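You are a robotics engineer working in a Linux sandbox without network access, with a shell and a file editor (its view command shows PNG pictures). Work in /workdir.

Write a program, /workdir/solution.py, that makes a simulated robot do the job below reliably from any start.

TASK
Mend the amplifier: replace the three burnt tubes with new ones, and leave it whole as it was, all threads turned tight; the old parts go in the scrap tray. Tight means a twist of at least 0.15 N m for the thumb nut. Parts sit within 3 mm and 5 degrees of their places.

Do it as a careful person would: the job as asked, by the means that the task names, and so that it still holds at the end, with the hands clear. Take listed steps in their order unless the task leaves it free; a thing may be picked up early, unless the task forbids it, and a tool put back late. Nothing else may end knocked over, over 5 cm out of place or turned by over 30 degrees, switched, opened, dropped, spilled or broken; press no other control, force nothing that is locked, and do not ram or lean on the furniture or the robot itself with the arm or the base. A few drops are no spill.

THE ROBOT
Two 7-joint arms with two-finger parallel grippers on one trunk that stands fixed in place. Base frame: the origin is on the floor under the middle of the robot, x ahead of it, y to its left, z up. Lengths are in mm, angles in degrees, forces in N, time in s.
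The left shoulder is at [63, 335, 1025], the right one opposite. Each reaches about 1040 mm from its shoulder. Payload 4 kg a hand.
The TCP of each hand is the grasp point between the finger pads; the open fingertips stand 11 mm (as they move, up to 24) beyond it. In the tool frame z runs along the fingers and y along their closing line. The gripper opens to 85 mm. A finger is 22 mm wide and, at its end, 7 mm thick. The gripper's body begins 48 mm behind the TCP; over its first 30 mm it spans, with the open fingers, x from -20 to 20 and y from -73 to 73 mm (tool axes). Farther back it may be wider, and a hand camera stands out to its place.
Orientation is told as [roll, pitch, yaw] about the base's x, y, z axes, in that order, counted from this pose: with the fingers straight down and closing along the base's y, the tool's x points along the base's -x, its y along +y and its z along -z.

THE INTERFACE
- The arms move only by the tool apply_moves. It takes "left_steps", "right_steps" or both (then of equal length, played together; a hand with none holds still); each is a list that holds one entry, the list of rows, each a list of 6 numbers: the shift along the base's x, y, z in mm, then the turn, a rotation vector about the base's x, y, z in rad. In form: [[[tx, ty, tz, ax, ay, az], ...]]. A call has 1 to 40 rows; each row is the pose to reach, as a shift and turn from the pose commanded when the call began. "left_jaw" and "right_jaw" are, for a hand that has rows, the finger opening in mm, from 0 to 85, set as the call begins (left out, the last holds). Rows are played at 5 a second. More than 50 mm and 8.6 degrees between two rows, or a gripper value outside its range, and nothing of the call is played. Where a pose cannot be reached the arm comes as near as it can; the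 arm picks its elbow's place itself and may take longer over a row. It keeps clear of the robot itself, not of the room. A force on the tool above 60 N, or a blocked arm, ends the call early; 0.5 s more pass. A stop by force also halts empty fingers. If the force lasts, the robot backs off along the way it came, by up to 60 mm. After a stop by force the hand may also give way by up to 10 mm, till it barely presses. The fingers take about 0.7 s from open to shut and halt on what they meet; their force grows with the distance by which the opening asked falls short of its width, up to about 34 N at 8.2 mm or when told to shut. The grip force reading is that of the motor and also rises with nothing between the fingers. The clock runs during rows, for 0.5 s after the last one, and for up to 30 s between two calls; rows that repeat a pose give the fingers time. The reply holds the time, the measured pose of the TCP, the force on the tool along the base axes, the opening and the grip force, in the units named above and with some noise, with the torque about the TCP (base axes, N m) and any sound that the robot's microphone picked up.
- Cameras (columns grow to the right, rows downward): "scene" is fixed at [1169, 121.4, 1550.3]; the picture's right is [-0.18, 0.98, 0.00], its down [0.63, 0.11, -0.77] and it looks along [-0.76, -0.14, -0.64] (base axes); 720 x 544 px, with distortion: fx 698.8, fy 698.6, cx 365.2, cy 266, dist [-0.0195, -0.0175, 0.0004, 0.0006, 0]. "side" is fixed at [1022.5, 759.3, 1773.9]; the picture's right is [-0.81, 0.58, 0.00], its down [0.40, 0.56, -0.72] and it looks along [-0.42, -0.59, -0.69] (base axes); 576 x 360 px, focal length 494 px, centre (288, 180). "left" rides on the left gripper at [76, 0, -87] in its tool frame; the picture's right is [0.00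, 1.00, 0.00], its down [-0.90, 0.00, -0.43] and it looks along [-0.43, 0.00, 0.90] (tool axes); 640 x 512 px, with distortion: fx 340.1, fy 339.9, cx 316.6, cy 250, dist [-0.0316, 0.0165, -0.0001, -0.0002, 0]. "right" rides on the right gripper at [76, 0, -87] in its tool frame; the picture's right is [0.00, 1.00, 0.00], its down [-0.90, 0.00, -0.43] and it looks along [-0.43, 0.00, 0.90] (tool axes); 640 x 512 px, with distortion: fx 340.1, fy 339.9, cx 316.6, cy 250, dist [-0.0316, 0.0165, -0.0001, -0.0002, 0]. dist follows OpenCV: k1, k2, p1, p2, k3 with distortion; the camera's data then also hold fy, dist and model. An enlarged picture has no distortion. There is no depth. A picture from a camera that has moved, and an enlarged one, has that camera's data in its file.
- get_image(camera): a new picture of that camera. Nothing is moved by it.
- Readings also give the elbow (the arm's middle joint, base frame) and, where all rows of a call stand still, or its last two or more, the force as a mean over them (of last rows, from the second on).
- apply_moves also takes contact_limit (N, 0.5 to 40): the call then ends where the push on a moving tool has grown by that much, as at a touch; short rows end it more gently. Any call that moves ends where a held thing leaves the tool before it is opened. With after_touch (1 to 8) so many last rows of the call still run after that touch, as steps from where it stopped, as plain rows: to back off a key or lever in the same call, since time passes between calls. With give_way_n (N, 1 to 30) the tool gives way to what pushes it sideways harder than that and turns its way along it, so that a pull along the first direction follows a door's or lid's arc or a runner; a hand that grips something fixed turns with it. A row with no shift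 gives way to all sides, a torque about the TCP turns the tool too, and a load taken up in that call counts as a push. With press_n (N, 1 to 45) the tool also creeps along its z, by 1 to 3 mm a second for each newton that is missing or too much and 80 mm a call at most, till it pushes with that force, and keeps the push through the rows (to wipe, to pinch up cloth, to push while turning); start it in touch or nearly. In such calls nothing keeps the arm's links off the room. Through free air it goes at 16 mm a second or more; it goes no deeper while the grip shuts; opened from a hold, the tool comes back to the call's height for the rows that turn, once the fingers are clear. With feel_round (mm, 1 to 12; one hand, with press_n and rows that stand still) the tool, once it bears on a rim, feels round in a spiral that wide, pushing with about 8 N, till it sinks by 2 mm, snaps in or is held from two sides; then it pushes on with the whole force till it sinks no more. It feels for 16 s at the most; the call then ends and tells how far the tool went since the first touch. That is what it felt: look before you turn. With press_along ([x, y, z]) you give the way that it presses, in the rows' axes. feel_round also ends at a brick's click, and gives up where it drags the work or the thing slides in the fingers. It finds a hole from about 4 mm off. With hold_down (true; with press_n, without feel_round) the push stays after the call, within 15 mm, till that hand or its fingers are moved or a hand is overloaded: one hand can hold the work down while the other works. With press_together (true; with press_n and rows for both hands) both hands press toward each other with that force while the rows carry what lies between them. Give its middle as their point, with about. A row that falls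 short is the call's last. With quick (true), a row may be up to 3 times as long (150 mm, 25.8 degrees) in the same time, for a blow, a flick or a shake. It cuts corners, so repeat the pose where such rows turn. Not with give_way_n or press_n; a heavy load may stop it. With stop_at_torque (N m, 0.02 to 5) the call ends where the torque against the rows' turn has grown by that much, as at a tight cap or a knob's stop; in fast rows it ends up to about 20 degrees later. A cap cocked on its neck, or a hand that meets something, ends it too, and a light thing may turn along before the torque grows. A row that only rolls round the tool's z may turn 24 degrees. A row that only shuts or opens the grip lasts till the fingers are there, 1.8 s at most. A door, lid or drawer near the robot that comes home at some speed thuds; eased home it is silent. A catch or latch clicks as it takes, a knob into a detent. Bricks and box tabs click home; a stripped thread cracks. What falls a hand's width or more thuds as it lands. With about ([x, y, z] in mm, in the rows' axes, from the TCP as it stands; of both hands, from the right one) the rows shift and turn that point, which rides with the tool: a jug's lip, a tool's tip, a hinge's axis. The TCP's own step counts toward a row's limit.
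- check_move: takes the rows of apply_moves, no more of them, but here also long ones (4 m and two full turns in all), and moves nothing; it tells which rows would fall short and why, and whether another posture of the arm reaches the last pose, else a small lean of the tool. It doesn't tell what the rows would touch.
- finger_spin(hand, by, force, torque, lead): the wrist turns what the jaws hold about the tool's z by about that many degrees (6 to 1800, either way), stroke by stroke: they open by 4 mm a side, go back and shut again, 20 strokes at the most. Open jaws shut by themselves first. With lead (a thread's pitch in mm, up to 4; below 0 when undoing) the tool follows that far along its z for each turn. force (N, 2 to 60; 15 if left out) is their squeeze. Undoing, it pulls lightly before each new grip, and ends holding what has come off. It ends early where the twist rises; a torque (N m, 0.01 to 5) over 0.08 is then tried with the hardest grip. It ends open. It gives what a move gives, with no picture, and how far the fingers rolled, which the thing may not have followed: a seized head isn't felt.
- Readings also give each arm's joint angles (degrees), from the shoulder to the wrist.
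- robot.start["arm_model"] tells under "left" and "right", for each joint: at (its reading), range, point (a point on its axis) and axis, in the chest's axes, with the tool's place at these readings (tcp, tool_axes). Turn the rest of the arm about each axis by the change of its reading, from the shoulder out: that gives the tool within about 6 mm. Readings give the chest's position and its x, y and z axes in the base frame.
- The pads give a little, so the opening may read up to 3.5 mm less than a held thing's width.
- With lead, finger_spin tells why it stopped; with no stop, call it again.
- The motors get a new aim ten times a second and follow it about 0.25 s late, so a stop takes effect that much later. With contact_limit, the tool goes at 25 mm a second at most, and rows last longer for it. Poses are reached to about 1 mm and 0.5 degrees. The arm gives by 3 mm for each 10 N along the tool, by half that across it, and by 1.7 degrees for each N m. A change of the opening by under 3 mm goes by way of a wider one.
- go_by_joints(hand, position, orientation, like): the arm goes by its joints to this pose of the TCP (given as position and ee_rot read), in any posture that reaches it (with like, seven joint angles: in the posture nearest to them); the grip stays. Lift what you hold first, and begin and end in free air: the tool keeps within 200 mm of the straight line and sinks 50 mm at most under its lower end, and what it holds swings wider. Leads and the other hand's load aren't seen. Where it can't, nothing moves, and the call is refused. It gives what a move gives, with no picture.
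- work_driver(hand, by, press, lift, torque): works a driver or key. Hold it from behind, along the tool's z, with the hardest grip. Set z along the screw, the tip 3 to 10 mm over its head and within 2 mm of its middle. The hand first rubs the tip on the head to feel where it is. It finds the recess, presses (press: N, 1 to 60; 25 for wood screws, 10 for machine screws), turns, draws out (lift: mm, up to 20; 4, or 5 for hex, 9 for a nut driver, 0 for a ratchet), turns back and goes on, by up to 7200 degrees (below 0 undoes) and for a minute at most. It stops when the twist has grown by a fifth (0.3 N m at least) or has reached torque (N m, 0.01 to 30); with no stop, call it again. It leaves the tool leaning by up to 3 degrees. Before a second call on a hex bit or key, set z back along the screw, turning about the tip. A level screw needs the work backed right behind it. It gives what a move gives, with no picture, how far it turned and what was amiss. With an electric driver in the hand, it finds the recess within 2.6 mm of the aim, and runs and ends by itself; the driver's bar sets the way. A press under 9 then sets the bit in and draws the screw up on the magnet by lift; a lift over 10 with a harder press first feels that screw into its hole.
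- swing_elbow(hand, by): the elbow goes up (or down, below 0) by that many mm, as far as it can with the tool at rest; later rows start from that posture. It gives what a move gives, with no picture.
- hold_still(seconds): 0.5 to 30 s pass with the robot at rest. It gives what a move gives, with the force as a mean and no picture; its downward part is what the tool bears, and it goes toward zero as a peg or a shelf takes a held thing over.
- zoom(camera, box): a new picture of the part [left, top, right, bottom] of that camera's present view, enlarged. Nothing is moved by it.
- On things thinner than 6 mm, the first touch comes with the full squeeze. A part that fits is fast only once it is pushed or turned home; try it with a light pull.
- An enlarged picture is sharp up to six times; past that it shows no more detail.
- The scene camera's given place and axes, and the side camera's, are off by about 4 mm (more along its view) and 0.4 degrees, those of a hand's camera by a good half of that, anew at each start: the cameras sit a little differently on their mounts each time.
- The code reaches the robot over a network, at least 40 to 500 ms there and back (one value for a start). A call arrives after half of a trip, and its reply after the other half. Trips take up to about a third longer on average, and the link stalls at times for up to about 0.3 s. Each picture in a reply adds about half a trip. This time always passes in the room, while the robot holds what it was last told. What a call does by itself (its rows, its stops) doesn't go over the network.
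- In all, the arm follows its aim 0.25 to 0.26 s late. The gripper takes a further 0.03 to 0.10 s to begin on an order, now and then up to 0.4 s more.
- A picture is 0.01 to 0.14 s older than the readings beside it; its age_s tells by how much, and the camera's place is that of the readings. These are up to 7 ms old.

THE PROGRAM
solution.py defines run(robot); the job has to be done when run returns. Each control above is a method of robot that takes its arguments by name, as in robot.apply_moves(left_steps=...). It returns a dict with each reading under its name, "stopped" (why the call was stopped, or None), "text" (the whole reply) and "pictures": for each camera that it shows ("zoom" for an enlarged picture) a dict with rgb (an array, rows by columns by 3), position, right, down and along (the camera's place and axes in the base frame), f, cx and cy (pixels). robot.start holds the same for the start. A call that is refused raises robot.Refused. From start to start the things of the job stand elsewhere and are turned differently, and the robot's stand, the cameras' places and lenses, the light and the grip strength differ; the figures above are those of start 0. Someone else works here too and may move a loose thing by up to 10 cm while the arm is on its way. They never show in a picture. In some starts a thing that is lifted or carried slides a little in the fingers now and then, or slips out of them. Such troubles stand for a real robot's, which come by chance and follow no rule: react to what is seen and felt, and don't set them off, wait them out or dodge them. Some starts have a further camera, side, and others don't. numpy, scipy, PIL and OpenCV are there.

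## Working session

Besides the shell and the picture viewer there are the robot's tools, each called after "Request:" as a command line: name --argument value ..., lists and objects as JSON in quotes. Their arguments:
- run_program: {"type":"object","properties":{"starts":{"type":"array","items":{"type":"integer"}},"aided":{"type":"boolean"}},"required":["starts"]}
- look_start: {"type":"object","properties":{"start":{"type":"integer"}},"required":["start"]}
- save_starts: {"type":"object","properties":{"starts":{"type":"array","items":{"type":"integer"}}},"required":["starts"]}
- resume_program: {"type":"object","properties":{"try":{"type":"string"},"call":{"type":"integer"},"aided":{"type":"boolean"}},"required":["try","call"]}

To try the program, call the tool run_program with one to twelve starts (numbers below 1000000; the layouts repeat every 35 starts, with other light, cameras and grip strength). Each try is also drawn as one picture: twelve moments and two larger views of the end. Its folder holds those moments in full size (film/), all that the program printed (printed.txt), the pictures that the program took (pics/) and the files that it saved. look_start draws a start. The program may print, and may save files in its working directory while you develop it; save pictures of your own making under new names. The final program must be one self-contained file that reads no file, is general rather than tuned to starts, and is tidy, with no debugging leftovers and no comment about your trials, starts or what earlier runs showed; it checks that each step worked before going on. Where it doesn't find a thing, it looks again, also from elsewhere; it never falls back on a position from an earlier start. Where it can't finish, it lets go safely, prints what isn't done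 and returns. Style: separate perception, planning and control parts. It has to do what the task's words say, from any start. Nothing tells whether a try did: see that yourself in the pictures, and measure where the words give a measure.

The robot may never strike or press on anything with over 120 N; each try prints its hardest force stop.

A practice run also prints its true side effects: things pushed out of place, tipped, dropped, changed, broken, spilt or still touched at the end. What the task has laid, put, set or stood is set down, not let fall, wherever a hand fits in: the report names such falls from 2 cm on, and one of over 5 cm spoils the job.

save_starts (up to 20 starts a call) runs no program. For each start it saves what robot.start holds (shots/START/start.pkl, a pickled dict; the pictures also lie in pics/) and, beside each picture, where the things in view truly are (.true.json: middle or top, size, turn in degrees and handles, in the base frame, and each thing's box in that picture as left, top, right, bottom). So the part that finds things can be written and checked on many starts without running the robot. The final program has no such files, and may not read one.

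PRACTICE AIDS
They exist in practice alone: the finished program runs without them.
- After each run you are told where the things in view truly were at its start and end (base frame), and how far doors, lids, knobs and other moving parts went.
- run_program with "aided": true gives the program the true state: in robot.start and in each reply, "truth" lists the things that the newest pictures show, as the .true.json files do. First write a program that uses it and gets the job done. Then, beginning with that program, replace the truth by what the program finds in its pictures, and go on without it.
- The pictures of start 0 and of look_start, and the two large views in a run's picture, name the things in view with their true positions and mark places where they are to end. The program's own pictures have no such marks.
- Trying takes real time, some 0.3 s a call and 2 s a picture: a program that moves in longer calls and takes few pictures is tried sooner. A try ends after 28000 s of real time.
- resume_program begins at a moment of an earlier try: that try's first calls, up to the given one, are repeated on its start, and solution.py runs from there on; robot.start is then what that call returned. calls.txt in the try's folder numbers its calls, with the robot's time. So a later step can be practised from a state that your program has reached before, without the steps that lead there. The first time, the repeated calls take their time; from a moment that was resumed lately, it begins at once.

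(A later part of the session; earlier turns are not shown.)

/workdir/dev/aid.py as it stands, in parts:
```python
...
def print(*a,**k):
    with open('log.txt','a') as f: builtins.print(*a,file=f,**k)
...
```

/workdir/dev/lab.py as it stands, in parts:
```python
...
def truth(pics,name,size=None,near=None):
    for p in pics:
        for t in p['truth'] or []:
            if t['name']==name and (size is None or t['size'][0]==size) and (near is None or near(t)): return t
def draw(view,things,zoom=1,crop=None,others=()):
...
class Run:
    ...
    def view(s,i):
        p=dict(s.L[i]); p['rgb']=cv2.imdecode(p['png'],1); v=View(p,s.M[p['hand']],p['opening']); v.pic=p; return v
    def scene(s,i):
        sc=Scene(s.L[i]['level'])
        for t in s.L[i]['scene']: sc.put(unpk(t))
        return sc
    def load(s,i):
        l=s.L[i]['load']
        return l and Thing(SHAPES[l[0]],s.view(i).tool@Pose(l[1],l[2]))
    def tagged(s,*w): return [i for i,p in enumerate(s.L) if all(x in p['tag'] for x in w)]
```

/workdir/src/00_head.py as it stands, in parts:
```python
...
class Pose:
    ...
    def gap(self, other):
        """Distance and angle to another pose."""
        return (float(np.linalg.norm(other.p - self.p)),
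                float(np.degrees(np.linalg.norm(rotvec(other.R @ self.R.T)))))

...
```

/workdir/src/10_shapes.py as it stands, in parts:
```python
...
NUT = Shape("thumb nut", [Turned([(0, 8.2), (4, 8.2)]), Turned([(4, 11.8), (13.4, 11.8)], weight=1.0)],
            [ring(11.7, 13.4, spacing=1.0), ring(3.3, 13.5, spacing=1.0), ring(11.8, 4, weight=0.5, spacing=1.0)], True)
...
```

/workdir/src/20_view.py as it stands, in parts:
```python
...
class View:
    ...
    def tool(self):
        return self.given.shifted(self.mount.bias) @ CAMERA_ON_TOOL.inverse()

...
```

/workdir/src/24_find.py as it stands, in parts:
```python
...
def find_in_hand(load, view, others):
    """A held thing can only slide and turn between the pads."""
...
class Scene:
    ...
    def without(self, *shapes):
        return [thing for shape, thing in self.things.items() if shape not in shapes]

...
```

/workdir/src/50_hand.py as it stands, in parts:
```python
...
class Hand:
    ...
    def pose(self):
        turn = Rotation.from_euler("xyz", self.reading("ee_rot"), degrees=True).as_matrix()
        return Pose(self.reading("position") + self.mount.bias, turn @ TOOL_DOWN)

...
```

```bash
cd /workdir; cut -c1-230 runs/017_start0/log.txt
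```

```text
0 STEP find the amplifier
41  calibrate 4 <guard [601.5 -10.4 939.1] tilt0 b4.9 s0.66 ERR[ 0.5 -0.4  1.1] tilt0> [-2.3  0.3 -3.3] [-0.02, -0.05, 0.04]
106  calibrate 4 <guard [601.7  -9.4 938.7] tilt0 b5.0 s0.63 ERR[0.7 0.6 0.7] tilt0> [-0.9 -0.3  2.6] [0.04, 0.11, -0.02]
106  find#28 3s scrap tray <scrap tray [ 623.5 -283.4  815.5] tilt0 b8.3 s0.57 >
106  find#28 12s tube holder <tube holder [669.7 246.1 813.4] tilt0 b-13.9 s0.74 ERR[-0.3 -0.9  0.4] tilt0>
106  find#28 2s new rectifier tube <new rectifier tube [604.3 235.6 839.9] tilt0 b0.0 s0.59 ERR[ 0.3 -0.4  0.9] tilt0>
106  find#28 1s new power tube <new power tube [565.5 303.  837.9] tilt0 b-0.0 s0.65 ERR[ 0.5 -1.   0.9] tilt0>
106  find#28 9s new preamp tube <new preamp tube [617.  299.5 811.9] tilt89 b-12.8 s0.25 ERR[ 3.  -1.5  0.9] tilt90> <new preamp tube [ 840.9 -189.8  811.8] tilt92 b-1.9 s0.25 ERR[232.9 -98.8 -67.2] tilt0> <new preamp tube [ 790.1
106 STEP take off the thumb nut
106  plan 4s thumb nut 6 arm-1 lean0 c0.0+2.2 jaw42 tilt0
145  confirm#28 <thumb nut [601.  -10.2 951.3] tilt0 b4.9 s0.51 ERR[ 0.  -0.2  0.3] tilt0> moved [-0.4  0.2  0. ]
152  at thumb nut right [600.4  -9.7 969.8] [ 16.  55. -47.  45.  36.  90. 138.]
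223    finger_spin right ['fingers rolled: -740.0']  [600.3 -10.1 972.4] 36.2
294    finger_spin right ['fingers rolled: -720.0']  [601.4  -8.3 974.4] 36.2
363    finger_spin right ['fingers rolled: -720.0'] it has come off its thread and is still held [600.6  -9.6 981. ] 23.9
377  confirm#29 <amplifier [624.3  -8.3 880.6] tilt0 b4.8 s0.30 ERR[-0.2 -0.3  0.6] tilt0> moved [-0.1  0.1  0. ]
377  inhand#30 <thumb nut [673.6  -5.  889.2] tilt0 b-175.0 s0.39 ERR[-0.4 -1.   0.2] tilt1> foot [ 0.2 -0.   0.1] ang0.0 prior ERR[-0.6 -1.   0.3] tilt1
377  over thumb nut right [673.   -4.2 876.8] tilt0 c4.3 jaw33 op23.9 [ 27.  64.  -3.  23.   3.  92. -24.]
387  lowered [-0.4  0.   0.4]
387  release thumb nut [-0.5  0.1  0.5] [-0.8  0.2  0. ]
390 STEP take off the guard
390  plan 1s guard 2 arm1 lean25 c1.0+0.2 jaw70 tilt25
402  confirm#31 <guard [601.2 -10.2 939.1] tilt0 b4.9 s0.57 ERR[ 0.2 -0.2  1.1] tilt0> moved [-0.2  0.1 -0.1]
409  at guard left [601.3  -6.3 947.5] [ 35.  43.  28.  71. -46.  68.  87.]
415  confirm#32 <amplifier [624.3  -8.3 880.7] tilt0 b4.9 s0.40 ERR[-0.2 -0.3  0.7] tilt0> moved [-0.  0.  0.]
415  inhand#33 <guard [674.6  -4.1 935.8] tilt0 b-2.4 s0.49 ERR[-0.4 -0.1 -0.2] tilt1> foot [0. 0. 0.] ang0.1 prior ERR[-0.3 -0.1 -0.2] tilt1
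415  over guard left [673.4   0.1 912.7] tilt25 c0.4 jaw70 op51.9 [ 26.  55.  25.  45. -46.  81.  88.]
425  lowered [-1.2 -1.4 -1.1]
425  release guard [-1.2 -1.4 -1.1] [-0.9  1.7  0.7]
428 STEP tell which preamp tube is burnt
447  cap new second preamp tube 24.166666666666664
447  cap burnt preamp tube 175.0
447 STEP scrap the burnt rectifier tube
447  plan 5s burnt rectifier tube 48 arm-1 lean12 c0.0+0.5 jaw47 tilt12
458  confirm#36 <amplifier [624.2  -8.4 880.7] tilt0 b4.9 s0.51 ERR[-0.3 -0.3  0.7] tilt0> moved [-0.  -0.1  0. ]
465  at burnt rectifier tube right [594.   69.8 929.1] [  36.   48.    9.   55.  -17.   69. -126.]
469    apply_moves right ['heard: pop']  [593.9  70.  960. ] 27.9
479  confirm#37 <scrap tray [ 625.7 -283.5  815.5] tilt0 b8.1 s0.67 ERR[ 0.7 -2.5  0.5] tilt0> moved [ 2.2 -0.1 -0. ]
479  inhand#38 <burnt rectifier tube [ 670.  -289.5  905.3] tilt63 b-81.6 s0.53 ERR[ 0.  -0.5  0.3] tilt63> foot [0.8 0.  1.7] ang0.6 prior ERR[ 0.3 -2.1  1. ] tilt63
479  over burnt rectifier tube right [ 677.1 -323.1  852. ] tilt50 c1.4 jaw47 op27.9 [-33.  69. -45.  44.  -8.  88. 120.]
491  lowered [ 0.4 -0.  -1. ]
491  release burnt rectifier tube [ 0.4 -0.1 -1.1] [-0.2  0.6  1.3]
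507  find#41 3s burnt rectifier tube <burnt rectifier tube [ 687.4 -310.5  818.5] tilt93 b97.7 s0.32 ERR[  2.4 -12.5  -0.5] tilt92> <burnt rectifier tube [ 544.9 -313.4  819.7] tilt93 b-83.9 s0.15 ERR[-140.1  -15.4    0.7] tilt92>
507 STEP scrap the burnt power tube
507  plan 5s burnt power tube 48 arm-1 lean20 c0.3+0.6 jaw45 tilt20
521  confirm#41 <amplifier [624.3  -8.1 880.6] tilt0 b4.8 s0.53 ERR[-0.2 -0.1  0.6] tilt0> moved [ 0.   0.3 -0. ]
528  at burnt power tube right [596.5  28.7 924.2] [ 37.  56. -19.  45.  35.  87.  73.]
532    apply_moves right ['heard: pop']  [596.8  28.2 955. ] 26.8
540  confirm#42 <scrap tray [ 625.2 -283.   815.5] tilt0 b8.1 s0.49 ERR[ 0.2 -2.   0.5] tilt0> moved [-0.4  0.5 -0. ]
540  inhand#43 <burnt power tube [ 605.5 -239.9  911.4] tilt52 b-172.1 s0.51 ERR[-0.5 -0.9  0.4] tilt52> foot [ 0.1 -0.   0. ] ang0.0 prior ERR[-0.6 -1.   0.3] tilt52
540  over burnt power tube right [ 582.  -242.7  858.1] tilt32 c1.1 jaw45 op26.8 [  8.  20.  -2. 115.   8.  13. -10.]
551  lowered [ 1.1  0.7 -1.7]
551  release burnt power tube [ 1.4  0.6 -1.4] [-0.2 -0.6  1.1]
564  find#46 3s burnt rectifier tube <burnt rectifier tube [ 684.6 -298.7  819.7] tilt90 b-80.4 s0.53 ERR[-0.4 -0.7  0.7] tilt92>
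564  find#46 4s burnt power tube <burnt power tube [ 588.9 -239.4  819.6] tilt92 b13.7 s0.32 ERR[-10.1  -2.4   0.6] tilt92> <burnt power tube [ 553.1 -220.6  819.1] tilt93 b13.6 s0.15 ERR[-45.9  16.4   0.1] tilt92>
564 STEP scrap the burnt preamp tube
564  plan 8s burnt preamp tube 48 arm-1 lean12 c0.0+0.9 jaw39 tilt12
586  confirm#46 <amplifier [624.4  -8.  880.6] tilt0 b4.8 s0.42 ERR[-0.1 -0.   0.6] tilt0> moved [ 0.1  0.1 -0. ]
593  at burnt preamp tube right [603.6 -52.5 902.7] [  29.   43.   14.   71.  -23.   63. -109.]
596    apply_moves right ['heard: pop']  [604.7 -50.8 934.7] 20.3
607  confirm#47 <scrap tray [ 625.5 -283.7  815.6] tilt0 b8.2 s0.64 ERR[ 0.5 -2.7  0.6] tilt0> moved [ 0.1 -0.4 -0.2]
607  inhand#48 <burnt preamp tube [ 605.3 -318.1  900. ] tilt59 b-81.6 s0.45 ERR[ 0.3 -2.1  3. ] tilt62> foot [-0.1 -0.1 -1. ] ang2.6 prior ERR[ 0.3 -1.8  1.3] tilt62
607  over burnt preamp tube right [ 609.7 -334.7  832.5] tilt53 c4.9 jaw30 op20.3 [-37.  62. -35.  60. -15.  84. 115.]
618  lowered [-0.4 -0.3  1.4]
618  release burnt preamp tube [-0.3 -0.3  1.5] [-0.8 -0.6  0.4]
634  find#51 2s burnt rectifier tube <burnt rectifier tube [ 684.7 -298.7  820.1] tilt90 b-80.5 s0.54 ERR[ 0.7 -0.7  0.1] tilt92>
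634  find#51 4s burnt power tube <burnt power tube [ 589.8 -239.4  818.5] tilt89 b14.4 s0.30 ERR[-9.2 -2.4 -0.5] tilt92>
634  find#51 1s burnt preamp tube <burnt preamp tube [ 606.5 -314.8  815.7] tilt90 b-81.6 s0.51 ERR[-0.5  0.2  0.7] tilt90>
634 STEP put in the new power tube
659  find#54 1s new power tube <new power tube [565.5 302.9 838.1] tilt0 b-0.0 s0.68 ERR[ 0.5 -1.1  1.1] tilt0>
659  plan 1s new power tube 1 arm1 lean12 c0.0+0.1 jaw45 tilt12
659  plan 1s new power tube 1 arm1 lean12 c0.0+0.1 jaw45 tilt12
670  confirm#54 <new power tube [565.2 302.9 838.1] tilt0 b-0.0 s0.64 ERR[ 0.2 -1.1  1.1] tilt0> moved [-0.4 -0.  -0. ]
676  at new power tube left [563.1 303.1 871. ] [ 11.  30.   8. 103.   0.  36. 160.]
690  confirm#55 <amplifier [624.3  -8.3 880.5] tilt0 b4.9 s0.59 ERR[-0.2 -0.2  0.5] tilt0> moved [-0.  -0.2 -0.1]
690  inhand#56 <new power tube [598.3  26.  922.1] tilt0 b-130.4 s0.51 ERR[-0.7 -1.   0.1] tilt1> foot [-0.2 -0.2 -0. ] ang0.1 prior ERR[-0.5 -1.   0. ] tilt1
690  over new power tube left [600.   27.4 924. ] tilt12 c0.3 jaw45 op26.6 [ 37.  53.  40.  48. -41.  94. -59.]
700    apply_moves left ['heard: snap'] stopped in row 13 (left hand): the force on the tool changed by as much as was asked; the commanded pose now l [599.2  26.9 923.7] 26.6
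701  lowered [-0.9 -0.6 -0.3]
712  plugged True [-0.9 -0.6 -0.3]
712  release new power tube [-0.9 -0.8 -0.3] [-1.9 -1.2  0.5]
728  measure#59 <new power tube [597.7  25.8 891.6] tilt0 b-130.1 s0.56 ERR[ 0.7 -1.2  1.6] tilt0> local [-0.8 36.2 53.9] 0.2
728 STEP put in the new rectifier tube
746  find#62 1s new rectifier tube <new rectifier tube [604.4 235.8 839.8] tilt0 b0.0 s0.65 ERR[ 0.4 -0.2  0.8] tilt0>
746  plan 1s new rectifier tube 1 arm1 lean12 c0.0+0.0 jaw47 tilt12
746  plan 1s new rectifier tube 1 arm1 lean12 c0.0+0.0 jaw47 tilt12
751  confirm#62 <new rectifier tube [604.6 236.  839.9] tilt0 b0.0 s0.61 ERR[ 0.6 -0.   0.9] tilt0> moved [0.2 0.2 0. ]
758  at new rectifier tube left [606.1 237.6 876.2] [ 25.  53.  43.  66. -38.  85. -14.]
768  confirm#63 <amplifier [623.6  -8.  880.5] tilt0 b4.8 s0.53 ERR[ 0.1 -1.   0.5] tilt0> moved [-0.8  0.2 -0. ]
768  inhand#64 <new rectifier tube [594.2  72.2 924. ] tilt0 b64.9 s0.46 ERR[ 0.2 -0.8  1. ] tilt1> foot [-0.8  0.5 -0.1] ang0.2 prior ERR[ 0.3 -1.6  0.7] tilt1
768  over new rectifier tube left [592.9  69.1 927.8] tilt12 c0.2 jaw47 op28.3 [42. 44. 22. 60. -3. 78. 90.]
778    apply_moves left ['heard: snap'] stopped in row 11 (left hand): the force on the tool changed by as much as was asked; the commanded pose now l [591.9  69.  928.2] 28.3
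779  lowered [-1.  -0.1  0.4]
792  plugged True [-0.9 -0.2  0.4]
792  release new rectifier tube [-0.8 -0.1  0.4] [-4.1  0.  -1.5]
804  measure#67 <new rectifier tube [593.6  71.9 892.7] tilt0 b64.8 s0.62 ERR[-0.4 -0.1  0.7] tilt0> local [-0.2 82.  53. ] 0.2
804 STEP put in the new preamp tube
820  find#70 3s new preamp tube <new preamp tube [613.5 300.4 811.1] tilt90 b167.8 s0.52 ERR[-0.5 -0.6  0.1] tilt90>
820  plan 4s new preamp tube 1 arm1 lean65 c4.0+0.2 jaw39 tilt25
820  plan 3s new preamp tube 1 arm1 lean65 c4.0+0.2 jaw39 tilt25
835  confirm#70 <new preamp tube [613.6 300.5 811.1] tilt90 b167.8 s0.43 ERR[-0.4 -0.5  0.1] tilt90> moved [0.1 0.1 0. ]
843  at new preamp tube left [600.7 303.6 828.8] [ 10.  35.  15. 112. -58.  17.  66.]
855  confirm#71 <amplifier [622.9  -8.2 880.6] tilt0 b4.8 s0.44 ERR[-0.6 -1.2  0.6] tilt0> moved [-0.6 -0.2  0.1]
855  inhand#72 <new preamp tube [601.4 -49.5 908.6] tilt2 b4.9 s0.45 ERR[-2.6 -0.5 -0.4] tilt0> foot [ 1.2  0.  -0.9] ang2.0 prior ERR[-0.4 -0.3  0.3] tilt0
855  over new preamp tube left [587.9 -51.3 893.8] tilt63 c2.7 jaw30 op20.4 [ 95.  63.  64. 103.  44.  10.  65.]
866  lowered [-1.4 -0.6  0.2]
868    apply_moves left ['heard: snap'] stopped in row 8 (left hand): the force on the tool changed by as much as was asked; the commanded pose now li [585.5 -51.5 892.8] 20.4
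879  plugged True [-2.7 -0.2 -0.9]
879  release new preamp tube [-2.3 -0.1 -0.8] [-4.2  0.5 -0.4]
894  measure#75 <new preamp tube [603.1 -49.8 878.9] tilt1 b4.8 s0.49 ERR[ 0.1 -0.8 -0.1] tilt0> local [ -0.2 -40.   52.1] 0.6
894 STEP put the guard back
894  plan 0s guard 1 arm1 lean25 c1.0+0.4 jaw70 tilt25
901  confirm#75 <guard [668.3  -4.7 903.5] tilt0 b-3.4 s0.64 ERR[ 0.3 -0.7  1.5] tilt0> moved [-3.4 -0.6 -0.1]
907  at guard left [668.5  -0.5 912.5] [ 21.  55.   9.  50. -33.  73.  86.]
914  confirm#76 <amplifier [620.1  -7.8 880.6] tilt0 b4.5 s0.54 ERR[-1.4 -0.8  0.6] tilt0> moved [-2.8  0.6 -0. ]
914  inhand#77 <guard [601.3 -11.6 970.3] tilt0 b4.6 s0.46 ERR[0.3 0.4 1.3] tilt0> foot [ 0.2 -0.   0.1] ang0.1 prior ERR[0.3 0.6 1.3] tilt0
914  over guard left [596.8  -5.2 948.1] tilt25 c0.2 jaw70 op52.2 [ 27.  40.  11.  67. -33.  67.  78.]
923  lowered [0.2 0.3 1.8]
928  lowered [ 0.2 -0.1  5.4]
932    apply_moves left ['the left tool went since the first touch: [0.8, 0.0, -5.2]'] stopped in row 2 (left hand): it sank and bears again, or is held from two sides; the commanded pose is now th [597.9  -5.1 948.2] 52.2
933  release guard [ 1.  -0.   0.2] [ 0.2  0.1 -0.8]
944  measure#80 <guard [598.4  -9.7 939.1] tilt2 b4.2 s0.59 ERR[-0.6 -0.7  1.1] tilt0> local [  1.4  -0.2 144. ] 1.7
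944 STEP screw the thumb nut tight
944  plan 2s thumb nut 1 arm1 lean0 c0.0+4.4 jaw33 tilt0
953  confirm#80 <thumb nut [668.9  -4.8 857.3] tilt0 b-175.5 s0.49 ERR[-0.1 -0.8 -0.7] tilt0> moved [-0.  -0.8  0. ]
960  at thumb nut left [669.   -5.1 877.3] [ 35.  65.  31.  30. -27.  88. -25.]
972  confirm#81 <amplifier [621.3  -8.  880.6] tilt0 b4.3 s0.50 ERR[-0.2 -0.9  0.6] tilt0> moved [ 1.2 -0.1 -0.1]
972  inhand#82 <thumb nut [596.6  -9.9 984.6] tilt5 b7.0 s0.50 ERR[-0.4 -0.9  0.6] tilt0> foot [ 1.3  0.  -1.1] ang5.1 prior ERR[ 0.3 -0.8 -0.5] tilt0
972  over thumb nut left [597.4  -9.8 969.5] tilt5 c7.1 jaw42 op24.0 [ 33.  50.   4.  38.  -3.  93. 145.]
981  lowered [ 0.3 -0.1 16.3]
985    apply_moves left ['the left tool went since the first touch: [-1.3, 0.3, -10.3]'] stopped in row 2 (left hand): it sank and bears again, or is held from two sides; the commanded pose is now th [596.5  -9.6 975.6] 24.0
986  release thumb nut [-0.8  0.2  0.2] [-1.3  0.1 -0.3]
989  plan 2s thumb nut 1 arm-1 lean0 c0.0+0.2 jaw42 tilt0
1001  confirm#83 <thumb nut [598.2  -9.1 957.3] tilt0 b4.3 s0.53 ERR[ 0.2 -1.1  0.3] tilt0> moved [-0.2  0.6  0. ]
1008  at thumb nut right [598.6  -8.3 977. ] [ 19.  52. -37.  44.  28.  90. 141.]
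1074    finger_spin right ['fingers rolled: 1030.0']  [598.8  -8.  975. ] 36.8
1148    finger_spin right ['fingers rolled: 910.0']  [598.1  -8.1 972.2] 36.8
1187    finger_spin right ['fingers rolled: 244.0'] the twist at the wrist rose to the torque asked for [597.6  -8.7 971. ] 35.5
1193    apply_moves right [] stopped in row 19 (right hand): the torque grew by the amount asked; the commanded pose is now the measured on [597.4  -8.5 971. ] 22.6
1194  resists True [-0.01, 0.04, 0.0]
1204  measure#86 <thumb nut [598.   -9.1 950.6] tilt1 b4.3 s0.56 ERR[ 0.  -1.1 -0.4] tilt0> local [ -0.4   0.6 143.4] 0.6
1204 STEP take the right hand clear
1210 STEP take the left hand clear
1210 END cpu 138.091466454
```

```bash
cd /workdir; for s in 19 33; do echo == $s; cut -c1-230 runs/017_start$s/log.txt | grep -v finger_spin | head -32; done; for s in 2 34; do echo == $s; cut -c1-200 runs/017_start$s/log.txt | tail -22 | head -9; done
```

```text
== 19
0 STEP find the amplifier
46  calibrate 4 <guard [651.1 -51.7 938.6] tilt0 b-6.7 s0.63 ERR[0.1 0.3 0.6] tilt0> [ 0.1 -0.1 -2.3] [0.03, 0.05, 0.05]
113  calibrate 3 <guard [650.4 -52.5 937.9] tilt0 b-6.7 s0.64 ERR[-0.6 -0.5 -0.1] tilt0> [ 0.6  1.1 -4.6] [-0.08, 0.12, -0.11]
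113  find#27 3s scrap tray <scrap tray [ 715.7 -331.3  815.2] tilt0 b3.1 s0.63 >
113  find#27 12s tube holder <tube holder [679.3 216.6 813.2] tilt0 b15.2 s0.69 ERR[0.3 0.6 0.2] tilt0>
113  find#27 2s new rectifier tube <new rectifier tube [648.7 346.4 839.6] tilt0 b-0.0 s0.56 ERR[0.7 0.4 0.6] tilt0>
113  find#27 1s new power tube <new power tube [659.2 154.1 851.7] tilt0 b-0.0 s0.61 ERR[0.2 1.1 0.7] tilt0>
113  find#27 1s new preamp tube <new preamp tube [794.4 206.3 826.5] tilt0 b0.0 s0.55 ERR[0.4 0.3 0.5] tilt0>
113 STEP take off the thumb nut
113  plan 1s thumb nut 6 arm-1 lean0 c0.0+3.8 jaw42 tilt0
147  confirm#27 <thumb nut [650.6 -51.8 950.8] tilt0 b-6.7 s0.51 ERR[-0.4  0.2 -0.2] tilt0> moved [-0.4 -0.2  0. ]
156  at thumb nut right [650.4 -50.8 969.9] [ 26.  54.   3.  36.  -2.  91. 149.]
382  confirm#28 <amplifier [674.2 -54.4 880.1] tilt0 b-6.7 s0.39 ERR[-0.3  0.6  0.1] tilt0> moved [ 0.3 -0.  -0. ]
382  inhand#29 <thumb nut [718.8 -57.9 890.7] tilt11 b-176.2 s0.41 ERR[1.8 0.1 1.7] tilt4> foot [ 3.2  0.  -1.2] ang7.1 prior ERR[-0.4  0.4  0.4] tilt4
382 TROUBLE Trouble the thumb nut cannot be put in its place as it is held ['attempt', 'take_off_nut', 'set_down', 'carry']
382 TROUBLE Trouble the thumb nut cannot be put in its place as it is held ['attempt', 'take_off_nut', 'set_down', 'carry']
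382 TROUBLE Trouble the thumb nut cannot be put in its place as it is held ['attempt', 'free_hands', 'put_aside', 'set_down', 'carry']
397  inhand#30 <thumb nut [580.6  48.4 888. ] tilt0 b-0.3 s0.44 ERR[-1.4  0.4  2. ] tilt7> foot [0. 0. 0.] ang0.0 prior ERR[-1.4  0.4  2. ] tilt7
397  over thumb nut right [580.1  48.3 825.1] tilt7 c6.9 jaw42 op24.1 [ 26.  51. -29.  59.  29.  71. 126.]
409  lowered [ 0.6 -0.6  2.4]
409  release thumb nut [ 0.5 -0.7  2.4] [-0.4  0.1  0.8]
412  plan 2s thumb nut 6 arm-1 lean0 c0.0+22.0 jaw33 tilt0
417  confirm#31 <thumb nut [580.6  48.9 806.8] tilt0 b0.0 s0.11 ERR[-2.4  0.9 -0.2] tilt0> moved [ 0.6  0.6 -0. ]
417 TROUBLE Astray the thumb nut is not where it should be ['carry', 'grasp', 'approach', 'recheck']
430  find#35 1s thumb nut <thumb nut [583.5  48.  806.9] tilt0 b-0.0 s0.51 ERR[ 0.5  0.  -0.1] tilt0>
430  plan 0s thumb nut 6 None
430 TROUBLE Trouble no way was found to take hold of the thumb nut ['attempt', 'take_off_nut', 'set_down', 'carry']
430  plan 0s thumb nut 6 None
430 TROUBLE Trouble no way was found to take hold of the thumb nut ['attempt', 'take_off_nut', 'set_down', 'carry']
430  plan 0s thumb nut 6 None
430 TROUBLE Trouble no way was found to take hold of the thumb nut ['attempt', 'take_off_nut', 'set_down', 'carry']
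430 FAILED take off the thumb nut: no way was found to take hold of the thumb nut
== 33
0 STEP find the amplifier
12   CHECK right hand would fall short: row 9, 10 (row 9: joint 1 at its end (1 is at the shoulder); short by 25.0 mm and 3.0 degrees; another posture of the arm reaches the last pose)
12   CHECK right hand would fall short: row 14, 15, 16 (row 14: joint 1, 7 at its end (1 is at the shoulder); short by 15.0 mm and 17.0 degrees; another posture of the arm reaches the last pose)
34   JUMP right [ -51.    24.1  -34.9   69.3   13.8   90.6 -141.2]
34   CHECK right hand would fall short: row 16, 17 (row 16: joint 6 at its end (1 is at the shoulder); short by 17.0 mm and 152.0 degrees; another posture of the arm reaches the last pose)
136  calibrate 3 <guard [654.2 -57.  938.2] tilt0 b21.3 s0.61 ERR[0.2 0.  0.2] tilt0> [ 0.2  0.1 -0.1] [-0.07, 0.01, 0.38]
152  calibrate 1 <guard [652.1 -52.7 940.1] tilt0 b21.1 s0.27 ERR[-1.9  4.3  2.1] tilt0> [-0.4  0.7 -0.9] [-0.08, 0.03, 0.22]
152  find#31 3s scrap tray <scrap tray [ 671.4 -343.2  814.6] tilt0 b-6.7 s0.55 ERR[ 0.4 -8.2 -0.4] tilt0>
152  find#31 11s tube holder <tube holder [705.8 220.5 812.5] tilt0 b-3.1 s0.72 >
152  find#31 2s new rectifier tube <new rectifier tube [686.4 281.7 852.7] tilt0 b-0.0 s0.60 ERR[ 0.4 -0.3 -0.3] tilt0>
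152  find#31 1s new power tube <new power tube [799.4 194.6 837. ] tilt0 b-0.0 s0.64 ERR[ 0.4 -0.4 -0. ] tilt0>
152  find#31 1s new preamp tube <new preamp tube [630.  235.5 826.1] tilt0 b0.0 s0.53 ERR[-0.  -0.5  0.1] tilt0>
152 STEP take off the thumb nut
152  plan 1s thumb nut 6 arm-1 lean0 c0.0+3.9 jaw42 tilt0
178  confirm#31 <thumb nut [653.7 -55.7 950.4] tilt0 b21.3 s0.04 ERR[-0.3  1.3 -0.6] tilt0> moved [-0.5  1.3  0. ]
178 TROUBLE Astray the thumb nut is not where it should be ['unscrew', 'straddle_nut', 'approach', 'recheck']
198  find#35 2s thumb nut <thumb nut [619.7 -20.1 903.9] tilt180 b-0.0 s0.32 ERR[-34.3  36.9 -47.1] tilt0> <thumb nut [658.4 -62.8 950.4] tilt0 b0.0 s0.31 ERR[ 4.4 -5.8 -0.6] tilt0>
224  find#38 2s thumb nut <thumb nut [ 647.8 -153.6  950.4] tilt180 b0.0 s0.22 ERR[ -6.2 -96.6  -0.6] tilt0> <thumb nut [611.  -37.8 903.9] tilt0 b-0.0 s0.21 ERR[-43.   19.2 -47.1] tilt0> <thumb nut [674.6  15.9 950.4] tilt180 b-0
238  find#41 1s thumb nut <thumb nut [ 654.1 -128.   903.9] tilt180 b-0.0 s0.19 ERR[  0.1 -71.  -47.1] tilt0> <thumb nut [638.  -96.4 903.9] tilt0 b-0.0 s0.15 ERR[-16.  -39.4 -47.1] tilt0>
266  find#44 2s thumb nut <thumb nut [595.2 -12.7 950.4] tilt180 b-0.0 s0.16 ERR[-58.8  44.3  -0.6] tilt0> <thumb nut [601.8 -36.5 950.4] tilt180 b-0.0 s0.14 ERR[-52.2  20.5  -0.6] tilt0>
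283  find#47 1s thumb nut <thumb nut [649.9  47.6 950.5] tilt180 b-0.0 s0.15 ERR[ -4.1 104.6  -0.5] tilt0> <thumb nut [681.2 -36.8 950.4] tilt180 b-0.0 s0.15 ERR[27.2 20.2 -0.6] tilt0> <thumb nut [707.8  35.4 950.4] tilt180 b0.0 s
299  find#50 1s thumb nut <thumb nut [ 846.1 -149.5  806.4] tilt180 b-0.0 s0.27 ERR[ 192.1  -92.5 -144.6] tilt0> <thumb nut [ 848.  -303.5  806.4] tilt180 b-0.0 s0.23 ERR[ 194.  -246.5 -144.6] tilt0> <thumb nut [ 665.4 -172.9  856
308  find#53 1s thumb nut <thumb nut [ 843.6 -149.5  806.4] tilt180 b-0.0 s0.19 ERR[ 189.6  -92.5 -144.6] tilt0> <thumb nut [ 892.3 -159.4  806.4] tilt0 b0.0 s0.15 ERR[ 238.3 -102.4 -144.6] tilt0>
316   CHECK right hand would fall short: row 7, 8, 9, 10 (row 7: joint 7 at its end (1 is at the shoulder); short by 5.0 mm and 6.0 degrees; another posture of the arm reaches the last pose)
326  find#56 1s thumb nut <thumb nut [ 893.4 -299.9  806.4] tilt0 b-0.0 s0.16 ERR[ 239.4 -242.9 -144.6] tilt0> <thumb nut [ 843.8 -350.6  806.4] tilt180 b0.0 s0.14 ERR[ 189.8 -293.6 -144.6] tilt0>
336   CHECK right hand would fall short: row 7, 8, 9, 10, 11 (row 7: joint 6, 7 at its end (1 is at the shoulder); short by 3.0 mm and 7.0 degrees; another posture of the arm reaches the last pose)
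342   CHECK right hand would fall short: row 13, 14, 15, 16, 17, 18, 19 (row 13: joint 6, 7 at its end (1 is at the shoulder); short by 1.0 mm and 3.0 degrees; another posture of the arm reaches the last pose)
346  find#59 2s thumb nut <thumb nut [ 632.8 -118.   950.4] tilt180 b-0.0 s0.15 ERR[-21.2 -61.   -0.6] tilt0>
346   CHECK right hand would fall short: row 11, 12, 13 (row 11: joint 7 at its end (1 is at the shoulder); short by 17.0 mm and 37.0 degrees; another posture of the arm reaches the last pose)
363   CHECK right hand would fall short: row 6, 7, 8, 9 (row 6: joint 7 at its end (1 is at the shoulder); short by 2.0 mm and 3.0 degrees; another posture of the arm reaches the last pose)
373  find#62 3s thumb nut <thumb nut [713.2 131.8 856.4] tilt180 b-0.0 s0.20 ERR[ 59.2 188.8 -94.6] tilt0> <thumb nut [719.  111.2 950.4] tilt180 b-0.0 s0.18 ERR[ 65.  168.2  -0.6] tilt0> <thumb nut [716.6 190.2 856.4] tilt180 b-0
373   CHECK right hand would fall short: row 14, 15, 16, 17, 18, 19 (row 14: joint 6, 7 at its end (1 is at the shoulder); short by 4.0 mm and 2.0 degrees; another posture of the arm reaches the last pose)
== 2
870  over guard right [625.5 -50.1 950.4] tilt14 c0.1 jaw70 op52.2 [ 11.  44. -20.  58.   1.  73.  59.]
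880  lowered [ 0.5 -0.1 -1.2]
888  lowered [ 0.4 -0.2 -1.3]
888  release guard [ 0.4 -0.1 -1.3] [ 2.  -2.1  3.7]
899  measure#82 <guard [628.3 -22.5 938.7] tilt1 b-6.2 s0.54 ERR[-0.7  0.5  0.7] tilt0> local [  0.   -0.3 144.2] 1.3
899 STEP screw the thumb nut tight
899  plan 1s thumb nut 1 None
899 TROUBLE Trouble no way was found to take hold of the thumb nut ['attempt', 'put_on_nut', 'start_nut', 'carry']
899  plan 1s thumb nut 1 None
== 34
1063  over guard left [619.6  -1.6 945.4] tilt28 c0.3 jaw70 op51.9 [ 11.  48. -20.  53. -10.  74.  77.]
1074  lowered [0.4 0.7 2.5]
1083  lowered [-0.   0.4  2.8]
1083  release guard [-0.1  0.5  2.8] [3.4 1.4 0.8]
1096  measure#87 <guard [619.4  -6.6 938.2] tilt0 b-8.4 s0.62 ERR[-0.6 -0.6  0.2] tilt0> local [  0.6   0.1 143.7] 0.4
1096 STEP screw the thumb nut tight
1096  plan 1s thumb nut 1 None
1096 TROUBLE Trouble no way was found to take hold of the thumb nut ['attempt', 'put_on_nut', 'start_nut', 'carry']
1096  plan 1s thumb nut 1 None
```

```bash
cd /workdir; for s in 13 6 1 34 2; do echo == $s; grep -v "confirm\|find#\|plan \|finger_spin\| at \|inhand\|cap \|calibrate\|STEP take the" runs/017_start$s/log.txt | sed 's/stopped in row.*hand)://; s/the force on the tool changed by as much as was asked; the commanded pose now l/TOUCH/; s/it sank and bears again, or is held from two sides; the commanded pose is now th/SANK/' | cut -c1-170 | grep -v "STEP\|release"; done | cut -c1-170 | head -150
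```

```text
== 13
369  over thumb nut right [666.1 -47.6 876.5] tilt5 c5.5 jaw33 op23.9 [ 24.  58.  -3.  39.   3.  84. -22.]
380  lowered [-0.3 -0.6  1.4]
407  over guard left [664.6 -44.2 912.7] tilt25 c0.5 jaw70 op52.0 [ 28.  56.  22.  41. -44.  81.  83.]
417  lowered [ 0.1 -1.   0.2]
461    apply_moves right ['heard: pop']  [588.9  26.2 960. ] 29.0
468  over burnt rectifier tube right [ 609.6 -368.5  851.1] tilt44 c1.7 jaw47 op28.4 [ -3.  23.   2. 122.   8.  -7.  12.]
479  lowered [ 0.1  0.6 -1.2]
514    apply_moves right ['heard: pop']  [589.  -13.8 955. ] 26.2
520  over burnt power tube right [ 701.2 -332.6  857.5] tilt41 c1.3 jaw45 op26.2 [-26.  62. -26.  43. -17.  86. 121.]
532  lowered [-0.9  0.7 -0.6]
581    apply_moves right ['heard: pop']  [595.3 -96.2 934.3] 20.5
588  over burnt preamp tube right [ 631.9 -275.8  839.7] tilt43 c3.5 jaw39 op20.5 [ 21.  26.  16. 117.  12.  -3.  -4.]
600  lowered [-0.  -0.1  0.5]
664  over new rectifier tube left [585.7  26.2 927.9] tilt12 c0.2 jaw47 op28.7 [ 48.  48.  31.  54. -11.  82.  91.]
673    apply_moves left ['heard: snap']  TOUCH [585.6  26.7 928.2] 28.7
674  lowered [-0.1  0.6  0.3]
689  plugged True [-0.1  0.5  0.3]
700  measure#59 <new rectifier tube [587.1  28.7 892.3] tilt0 b64.2 s0.58 ERR[-0.9 -0.3  0.3] tilt0> local [-0.  82.2 52.8] 0.3
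744  over new power tube left [591.2 -14.6 924. ] tilt12 c0.2 jaw45 op27.4 [ 44.  54.  49.  49. -49.  92. -74.]
754  lowered [-0.  -0.2  0.6]
757    apply_moves left ['heard: snap']  [591.1 -14.8 923.5] 26.6
771  plugged True [-0.1 -0.4 -0.5]
787  measure#67 <new power tube [590.2 -17.3 891.2] tilt0 b-115.9 s0.58 ERR[-0.8 -0.3  1.2] tilt0> local [-0.3 35.5 53.6] 0.1
841  over new preamp tube left [583.8 -93.6 894.5] tilt63 c2.7 jaw30 op20.2 [87. 55. 43. 96. 68. 28. 49.]
851  lowered [ 0.7 -1.2  4.9]
860    apply_moves left ['the left tool went since the first touch: [-9.0, 0.3, -7.5]', 'heard: snap']  SANK [575.9 -93.8 891.9] 20.2
872  plugged True [-7.8 -0.3 -2.7]
901  measure#75 <new preamp tube [595.3 -92.6 879.3] tilt0 b4.2 s0.49 ERR[-0.7  0.4  0.3] tilt0> local [  0.1 -40.   52.8] 0.4
925  over guard left [591.4 -49.1 948. ] tilt25 c0.2 jaw70 op52.2 [ 40.  43.  31.  65. -46.  72.  81.]
935  lowered [-0.   0.4  1.3]
938  lowered [-0.6  0.2 19.8]
944    apply_moves left ['the left tool went since the first touch: [0.5, -0.1, -5.3]']  SANK [591.9 -49.2 949.3] 52.2
956  measure#80 <guard [592.3 -53.8 938.8] tilt1 b4.4 s0.61 ERR[-0.7  0.2  0.8] tilt0> local [  0.5  -0.7 144. ] 0.7
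984 TROUBLE Trouble the thumb nut cannot be put in its place as it is held ['attempt', 'put_on_nut', 'start_nut', 'carry']
984 TROUBLE Trouble the thumb nut cannot be put in its place as it is held ['attempt', 'put_on_nut', 'start_nut', 'carry']
993  over thumb nut right [662.  -47.8 874.6] tilt2 c12.1 jaw42 op23.4 [ 23.  58.  -7.  37.   5.  86. -23.]
1003  lowered [-0.4  0.6  2.1]
1009 TROUBLE Astray the thumb nut is not where it should be ['carry', 'grasp', 'approach', 'recheck']
1040  over thumb nut right [592.3 -53.9 969.7] tilt4 c3.4 jaw42 op24.0 [  33.   43.   13.   52.   -9.   86. -124.]
1051  lowered [ 0.4 -0.2  7.8]
1255    apply_moves right []  the torque grew by the amount asked; the commanded pose is now the measured one [593.3 -52.1 974.1] 22.9
1256  resists True [-0.01, 0.0, -0.03]
1267  measure#95 <thumb nut [592.4 -53.  951. ] tilt1 b4.1 s0.53 ERR[-0.6  0.  -0. ] tilt0> local [ -0.2  -0.2 144.3] 0.5
1272 END cpu 140.731663577
== 6
423  over thumb nut right [621.4 -97.  877.3] tilt0 c3.0 jaw33 op23.8 [ 21.  47.  -3.  60.   2.  72. -12.]
437  lowered [-0.1 -0.8  0.2]
464  over guard right [621.5 -92.5 913.4] tilt25 c1.2 jaw70 op51.9 [  41.   57.   26.   41.    2.   94. -110.]
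477  lowered [ 1.3 -0.3 -0.7]
514    apply_moves right ['heard: pop']  [535.9 -33.3 928.9] 28.8
526  over burnt rectifier tube right [ 626.7 -417.1  851.4] tilt50 c1.8 jaw47 op28.8 [-46.  57. -32.  65. -23.  76. 128.]
541  lowered [-0.1  1.1 -0.7]
584    apply_moves right ['heard: pop']  [545.1 -75.1 925.4] 26.0
595  over burnt power tube right [ 537.2 -399.4  857.9] tilt40 c1.3 jaw45 op26.0 [-39.  43. -17.  81. -26.  76. 106.]
610  lowered [ 0.5 -0.3 -0.4]
664    apply_moves right ['heard: pop']  [ 558.8 -153.7  933.8] 20.7
671  over burnt preamp tube right [ 549.2 -315.1  840. ] tilt34 c2.9 jaw30 op20.7 [ 19.  18.  16. 123.   6.   8. -17.]
687  lowered [0.2 1.6 0. ]
766  over new rectifier tube left [533.7 -33.8 928.6] tilt12 c0.2 jaw47 op28.9 [47. 47.  9. 52.  4. 86. 68.]
780    apply_moves left ['heard: snap']  TOUCH [533.9 -35.1 929.3] 28.9
782  lowered [ 0.2 -1.2  0.7]
793  plugged True [ 0.1 -1.1  0.7]
807  measure#59 <new rectifier tube [534.7 -31.5 893.6] tilt0 b71.8 s0.62 ERR[0.7 0.5 1.6] tilt0> local [-0.2 82.  53.4] 0.3
853  over new power tube left [544.8 -74.2 924.6] tilt12 c0.2 jaw45 op25.7 [ 49.  48.  35.  57. -38.  82. -90.]
866    apply_moves left ['heard: snap']  TOUCH [545.5 -74.4 926.2] 25.7
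867  lowered [ 0.8 -0.3  1.6]
885  plugged True [ 0.7 -0.2  1.6]
913  measure#67 <new power tube [543.8 -76.6 891.6] tilt0 b-108.3 s0.64 ERR[0.8 0.4 1.6] tilt0> local [-0.2 36.1 53.3] 0.1
980  over new preamp tube left [ 543.6 -154.2  899.1] tilt53 c2.3 jaw30 op20.9 [80. 53. 26. 75. 44. 50. 74.]
992    apply_moves left ['heard: snap']  TOUCH [ 543.1 -155.1  898.5] 20.9
994  lowered [-0.3 -0.9 -0.4]
1006  plugged True [-0.3 -0.9 -0.5]
1036  measure#75 <new preamp tube [ 559.4 -150.8  879.9] tilt1 b11.7 s0.49 ERR[0.4 0.2 0.9] tilt0> local [  0.  -40.   52.2] 0.6
1065  over guard right [ 549.3 -106.9  947.9] tilt27 c0.4 jaw70 op51.9 [  43.   41.   12.   64.   16.   85. -114.]
1077  lowered [-0.3 -1.3 20. ]
1082    apply_moves right ['the right tool went since the first touch: [0.3, 1.8, -19.2]']  it sank and bears again, or is held from two sides; the commanded pose is now 
1089  lowered [ 0.7 -0.4 19.4]
1093    apply_moves right ['the right tool went since the first touch: [-0.6, 0.1, -9.7]']  it sank and bears again, or is held from two sides; the commanded pose is now 
1110  measure#80 <guard [ 551.3 -112.5  939.9] tilt0 b12.0 s0.62 ERR[0.3 0.5 1.9] tilt0> local [  0.9  -0.8 143.8] 0.3
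1135  over thumb nut right [ 550.7 -113.7  970.1] tilt5 c8.7 jaw42 op23.9 [  28.   32.    8.   70.   -4.   78. -114.]
1149  lowered [-0.5 -0.7  6.4]
1359    apply_moves right []  the torque grew by the amount asked; the commanded pose is now the measured one [ 550.2 -111.7  971.7] 22.7
1361  resists True [0.01, 0.03, 0.01]
1374  measure#86 <thumb nut [ 551.1 -111.5  951.7] tilt0 b12.2 s0.57 ERR[1.1 0.5 0.7] tilt0> local [  0.5   0.6 143.5] 0.1
1381 END cpu 130.109842967
== 1
398  over thumb nut left [628.4 -14.5 877.2] tilt0 c3.6 jaw33 op24.2 [ 33.  57.   5.  41.  -4.  83. -30.]
409  lowered [ 0.1 -0.2  1.4]
430  over guard left [636.5 -10.6 913.2] tilt25 c0.4 jaw70 op52.0 [ 10.  53. -26.  51.  -3.  72.  74.]
441  lowered [ 0.6 -0.4 -1. ]
482    apply_moves right ['heard: pop']  [566.9  64.8 928.2] 29.0
493  over burnt rectifier tube right [ 620.7 -311.   852.2] tilt43 c1.6 jaw47 op29.0 [-42.  50. -41.  82. -15.  56. 116.]
505  lowered [-0.1 -0.3 -0.9]
545    apply_moves right ['heard: pop']  [562.8  25.3 957.4] 26.7
552  over burnt power tube right [ 549.6 -210.   858.6] tilt32 c1.2 jaw45 op26.7 [ 34.  19.  14. 117.  33.  19. -58.]
564  lowered [ 0.5 -0.8 -0.4]
609    apply_moves right ['heard: pop']  [563.3 -54.9 936. ] 21.0
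628  over burnt preamp tube right [ 531.3 -296.2  841.5] tilt55 c21.8 jaw30 op21.0 [ -64.   73.  -79.   96.   19.   54. -116.]
640  lowered [ 0.9 -1.3 -0.5]
699  over new rectifier tube left [564.6  66.9 928.3] tilt13 c0.2 jaw47 op28.8 [ 28.  45. -12.  57.  18.  86.  51.]
708    apply_moves left ['heard: snap']  TOUCH [564.4  67.2 929.1] 28.8
710  lowered [-0.3  0.4  0.8]
719  plugged True [-0.4  0.5  0.8]
733  measure#61 <new rectifier tube [564.2  67.7 893.8] tilt0 b89.6 s0.56 ERR[-0.8  0.7  1.8] tilt0> local [-0.3 81.8 53.6] 0.2
773  over new power tube left [564.9  22.9 923.5] tilt13 c0.2 jaw45 op27.0 [ 30.  44.  12.  60. -20.  79. -77.]
784  lowered [0.2 0.8 2.9]
786    apply_moves left ['heard: snap']  TOUCHi [565.   24.1 925.1] 27.0
795  plugged True [0.2 1.1 1.6]
812  measure#69 <new power tube [564.1  21.6 891.8] tilt0 b-120.3 s0.65 ERR[0.1 0.6 1.8] tilt0> local [ 0.  36.1 53.5] 0.3
856  over new preamp tube left [564.6 -53.7 900.7] tilt11 c0.6 jaw39 op20.4 [ 37.  51. -17.  52.  26.  80.  83.]
865    apply_moves left ['heard: snap']  TOUCH [562.8 -54.6 903.1] 20.4
866  lowered [-1.8 -0.9  2.5]
881  plugged True [-1.8 -0.9  2.4]
896 TROUBLE Trouble the left arm did not get to its place: the arm fell short ['measure', 'around', 'reaches', 'travel', 'go']
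901 TROUBLE Trouble the left arm did not get to its place: the arm fell short ['measure', 'around', 'reaches', 'travel', 'go']
906  measure#77 <new preamp tube [563.8 -54.6 880.5] tilt0 b44.7 s0.50 ERR[-0.2  0.4  1.5] tilt0> local [ -0.5 -40.7  53.1] 0.2
924  over guard left [563.1 -12.2 949.7] tilt24 c0.2 jaw70 op52.2 [  7.  40. -30.  72.  -4.  60.  64.]
933  lowered [ 0.1 -0.1 18.9]
936    apply_moves left ['the left tool went since the first touch: [0.1, 0.2, -18.0]']  SANK [563.9 -11.6 949.9] 52.2
946  lowered [0.5 0.7 0.3]
956  measure#82 <guard [563.8 -14.9 940.1] tilt1 b-0.2 s0.57 ERR[-0.2  0.1  2.1] tilt0> local [  0.6   0.9 144.3] 0.5
981  over thumb nut left [561.8 -14.9 970.7] tilt5 c4.9 jaw42 op24.0 [ 24.  48. -29.  46.  21.  90. 135.]
992  lowered [0.3 1.  6.2]
1204    apply_moves left []  the torque grew by the amount asked; the commanded pose is now the measured one [563.8 -13.6 971.4] 22.8
1205  resists True [-0.01, -0.01, -0.01]
1215  measure#88 <thumb nut [563.9 -14.6 951.7] tilt0 b-0.1 s0.57 ERR[-0.1  0.4  0.7] tilt0> local [ -0.2   0.3 143.7] 0.4
1222 END cpu 120.90904509900001
== 34
398  over thumb nut right [683.3 -15.9 877.9] tilt1 c5.7 jaw33 op23.9 [ 26.  64.  -3.  24.   2.  91. -35.]
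409  lowered [0.3 0.5 0.9]
431  over guard right [683.7 -43.7 913. ] tilt15 c0.7 jaw70 op51.9 [ 11.  53. -22.  47.   6.  72.  49.]
442  lowered [-0.6 -0.8 -0.6]
483    apply_moves left ['heard: pop']  [630.9  72.6 928.3] 28.8
493  over burnt rectifier tube left [ 570.1 -224.7  846.5] tilt52 c2.6 jaw47 op28.8 [ 88.  64.  58.  66.  -8.  38. -42.]
506  lowered [-0.1 -0.4  1.7]
554    apply_moves right ['heard: pop']  [624.4  31.6 954.9] 26.0
561  over burnt power tube right [ 563.1 -308.7  856.9] tilt40 c1.3 jaw45 op26.0 [-42.  47. -40.  83. -13.  66.  88.]
574  lowered [ 0.2  0.8 -0.8]
619    apply_moves right ['heard: pop']  [614.1 -48.2 933.6] 20.6
629  over burnt preamp tube right [ 630.8 -319.5  838.6] tilt42 c1.7 jaw39 op20.6 [-37.  54. -39.  71. -10.  67. 100.]
640  lowered [-0.   0.   1.4]
713  over new preamp tube left [614.1 -46.4 901.8] tilt11 c0.4 jaw39 op20.2 [ 46.  54.  20.  45.  -4.  80. 110.]
724    apply_moves left ['heard: snap']  TOUCH [612.6 -47.4 903. ] 20.2
725  lowered [-1.5 -1.   1.3]
737  plugged True [-1.6 -1.   1.3]
750  measure#61 <new preamp tube [613.9 -46.1 879.2] tilt0 b36.4 s0.61 ERR[-0.1 -0.1  0.2] tilt0> local [ -0.2 -39.9  52.8] 0.4
809  over new power tube left [628.8 417.  827.2] tilt2 c1.9 jaw45 op25.9 [ -5.  42.   7.  72.  -4.  65. 162.]
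821  lowered [-0.1 -0.   0. ]
878  over new power tube left [614.5  33.9 911.4] tilt54 c15.3 jaw36 op26.4 [ 64.  37.  48. 120.  34. -29. 128.]
```

```bash
cd /workdir; ls runs/017_start13; grep -n -i "force\b.*60\|overload\|above 60\|stopped" runs/017_start13/calls.txt | head -5; awk '$0 ~ / 8[4-7][0-9]\.[0-9]/' runs/017_start13/calls.txt | cut -c1-220 | head -30; grep -n "^8[4-9]" runs/017_start13/log.txt | cut -c1-250
```

```text
calls.txt
film
film.png
log.pkl
log.txt
pics
printed.txt
solution.py
352 840.7 s apply_moves
353 840.8 s get_image
354 841.4 s zoom
355 844.4 s apply_moves
356 845.4 s apply_moves
357 846.4 s apply_moves
358 847.5 s apply_moves
359 850.2 s apply_moves
360 851.3 s hold_still
361 860.3 s apply_moves
362 861.4 s hold_still
363 863.6 s apply_moves
364 864.7 s hold_still
365 865.7 s apply_moves
366 866.9 s hold_still
367 867.8 s apply_moves
368 868.9 s hold_still
369 871.4 s apply_moves
370 872.5 s hold_still
371 873.6 s apply_moves
372 875.6 s apply_moves
373 875.9 s check_move
103:841  confirm#71 <amplifier [615.3 -51.3 880.3] tilt0 b4.2 s0.38 ERR[-1.2 -0.2  0.3] tilt0> moved [-0.6 -0.2 -0.1]
104:841  inhand#72 <new preamp tube [590.6 -93.7 908.7] tilt1 b4.0 s0.49 ERR[-7.4 -0.7 -2.3] tilt1> foot [ 4.  -0.1 -4. ] ang1.8 prior ERR[-1.2 -0.1 -0.4] tilt1
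105:841  over new preamp tube left [583.8 -93.6 894.5] tilt63 c2.7 jaw30 op20.2 [87. 55. 43. 96. 68. 28. 49.]
106:851  lowered [ 0.7 -1.2  4.9]
107:860    apply_moves left ['the left tool went since the first touch: [-9.0, 0.3, -7.5]', 'heard: snap'] stopped in row 2 (left hand): it sank and bears again, or is held from two sides; the commanded pose is now th [575.9 -93.8 891.9] 20.2
108:872  plugged True [-7.8 -0.3 -2.7]
109:872  release new preamp tube [-6.5 -0.4 -2.3] [-2.5  0.8  0.9]
110:896    apply_moves right [] stopped in row 26 (right hand): the force on the tool passed its limit at 60 N (the readings are from after th [608.  -75.2 981.7] 39.2
111:896 TROUBLE Trouble the right arm did not get to its place: stopped in row 26 (right hand): the force on the tool passed its limit at 60 N (the readings are from after the stop); the commanded pose is now the measured one ['measure', 'around', 'r
```

```bash
cd /workdir; cat > dev/n1.py <<'E'
exec(open('/workdir/dev/lab.py').read())
ims=[]
for d in ('017_start0','017_start19','017_start13','017_start6','017_start1','017_start34'):
    r=Run(d)
    for i in r.tagged('check_load'):
        L=r.load(i)
        if L.shape is not NUT: continue
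        v=r.view(i); oth=r.scene(i).without()
        s=find_in_hand(L,v,oth); t=truth([v.pic],'thumb nut')
        print(d,i,'support',round(s.support,2),'ang',round(L.pose.gap(s.pose)[1],1),(s.pose.p-L.pose.p)@v.tool.R,'prior err',L.middle-t['centre'],t['tilt'],round(L.tilt,1))
        if len(ims)<12: ims+= [cv2.resize(draw(v,[x],crop=1.7,others=oth),(330,330)) for x in (L,s)]
cv2.imwrite('/workdir/m.png',np.vstack([np.hstack(ims[i:i+4]) for i in range(0,12,4)])[...,::-1])
E
python dev/n1.py
```

```text
017_start0 30 support 0.39 ang 0.0 [ 0.2  -0.02  0.09] prior err [-0.6  -1.01  0.26] 1 0.2
017_start0 82 support 0.5 ang 5.1 [ 1.25  0.03 -1.12] prior err [ 0.29 -0.83 -0.48] 0 0.3
017_start19 29 support 0.41 ang 7.1 [ 3.16  0.01 -1.18] prior err [-0.4   0.44  0.45] 4 4.2
017_start19 30 support 0.44 ang 0.0 [0.01 0.01 0.  ] prior err [-1.41  0.4   1.98] 7 0.2
017_start13 30 support 0.39 ang 5.2 [ 1.07 -0.04  0.14] prior err [-0.87  0.52  0.24] 1 0.3
017_start13 82 support 0.44 ang 5.6 [ 3.66 -0.03 -2.41] prior err [-1.05  2.01 -0.85] 0 0.2
017_start13 84 support 0.38 ang 0.1 [-0.02 -0.01  0.02] prior err [0.49 0.58 1.81] 1 4.2
017_start13 91 support 0.45 ang 4.1 [ 0.82 -0.05 -0.29] prior err [-0.88  0.53  0.17] 0 0.1
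017_start6 30 support 0.41 ang 0.0 [0.07 0.02 0.03] prior err [ 0.36 -0.08  0.28] 1 0.4
017_start6 82 support 0.44 ang 5.1 [ 0.77  0.05 -1.36] prior err [ 0.24 -0.11  1.05] 1 0.4
017_start1 30 support 0.39 ang 0.0 [ 0.16 -0.02  0.07] prior err [-0.81  0.3   1.77] 0 0.3
017_start1 84 support 0.5 ang 5.0 [-0.01 -0.05 -0.46] prior err [-1.25  0.43  0.08] 1 0.3
017_start34 30 support 0.44 ang 4.9 [1.39 0.   0.85] prior err [-0.45 -0.96  1.86] 2 2.2
017_start34 32 support 0.45 ang 0.0 [-0.01 -0.01  0.01] prior err [ 0.29 -0.36  1.18] 1 5.5
```

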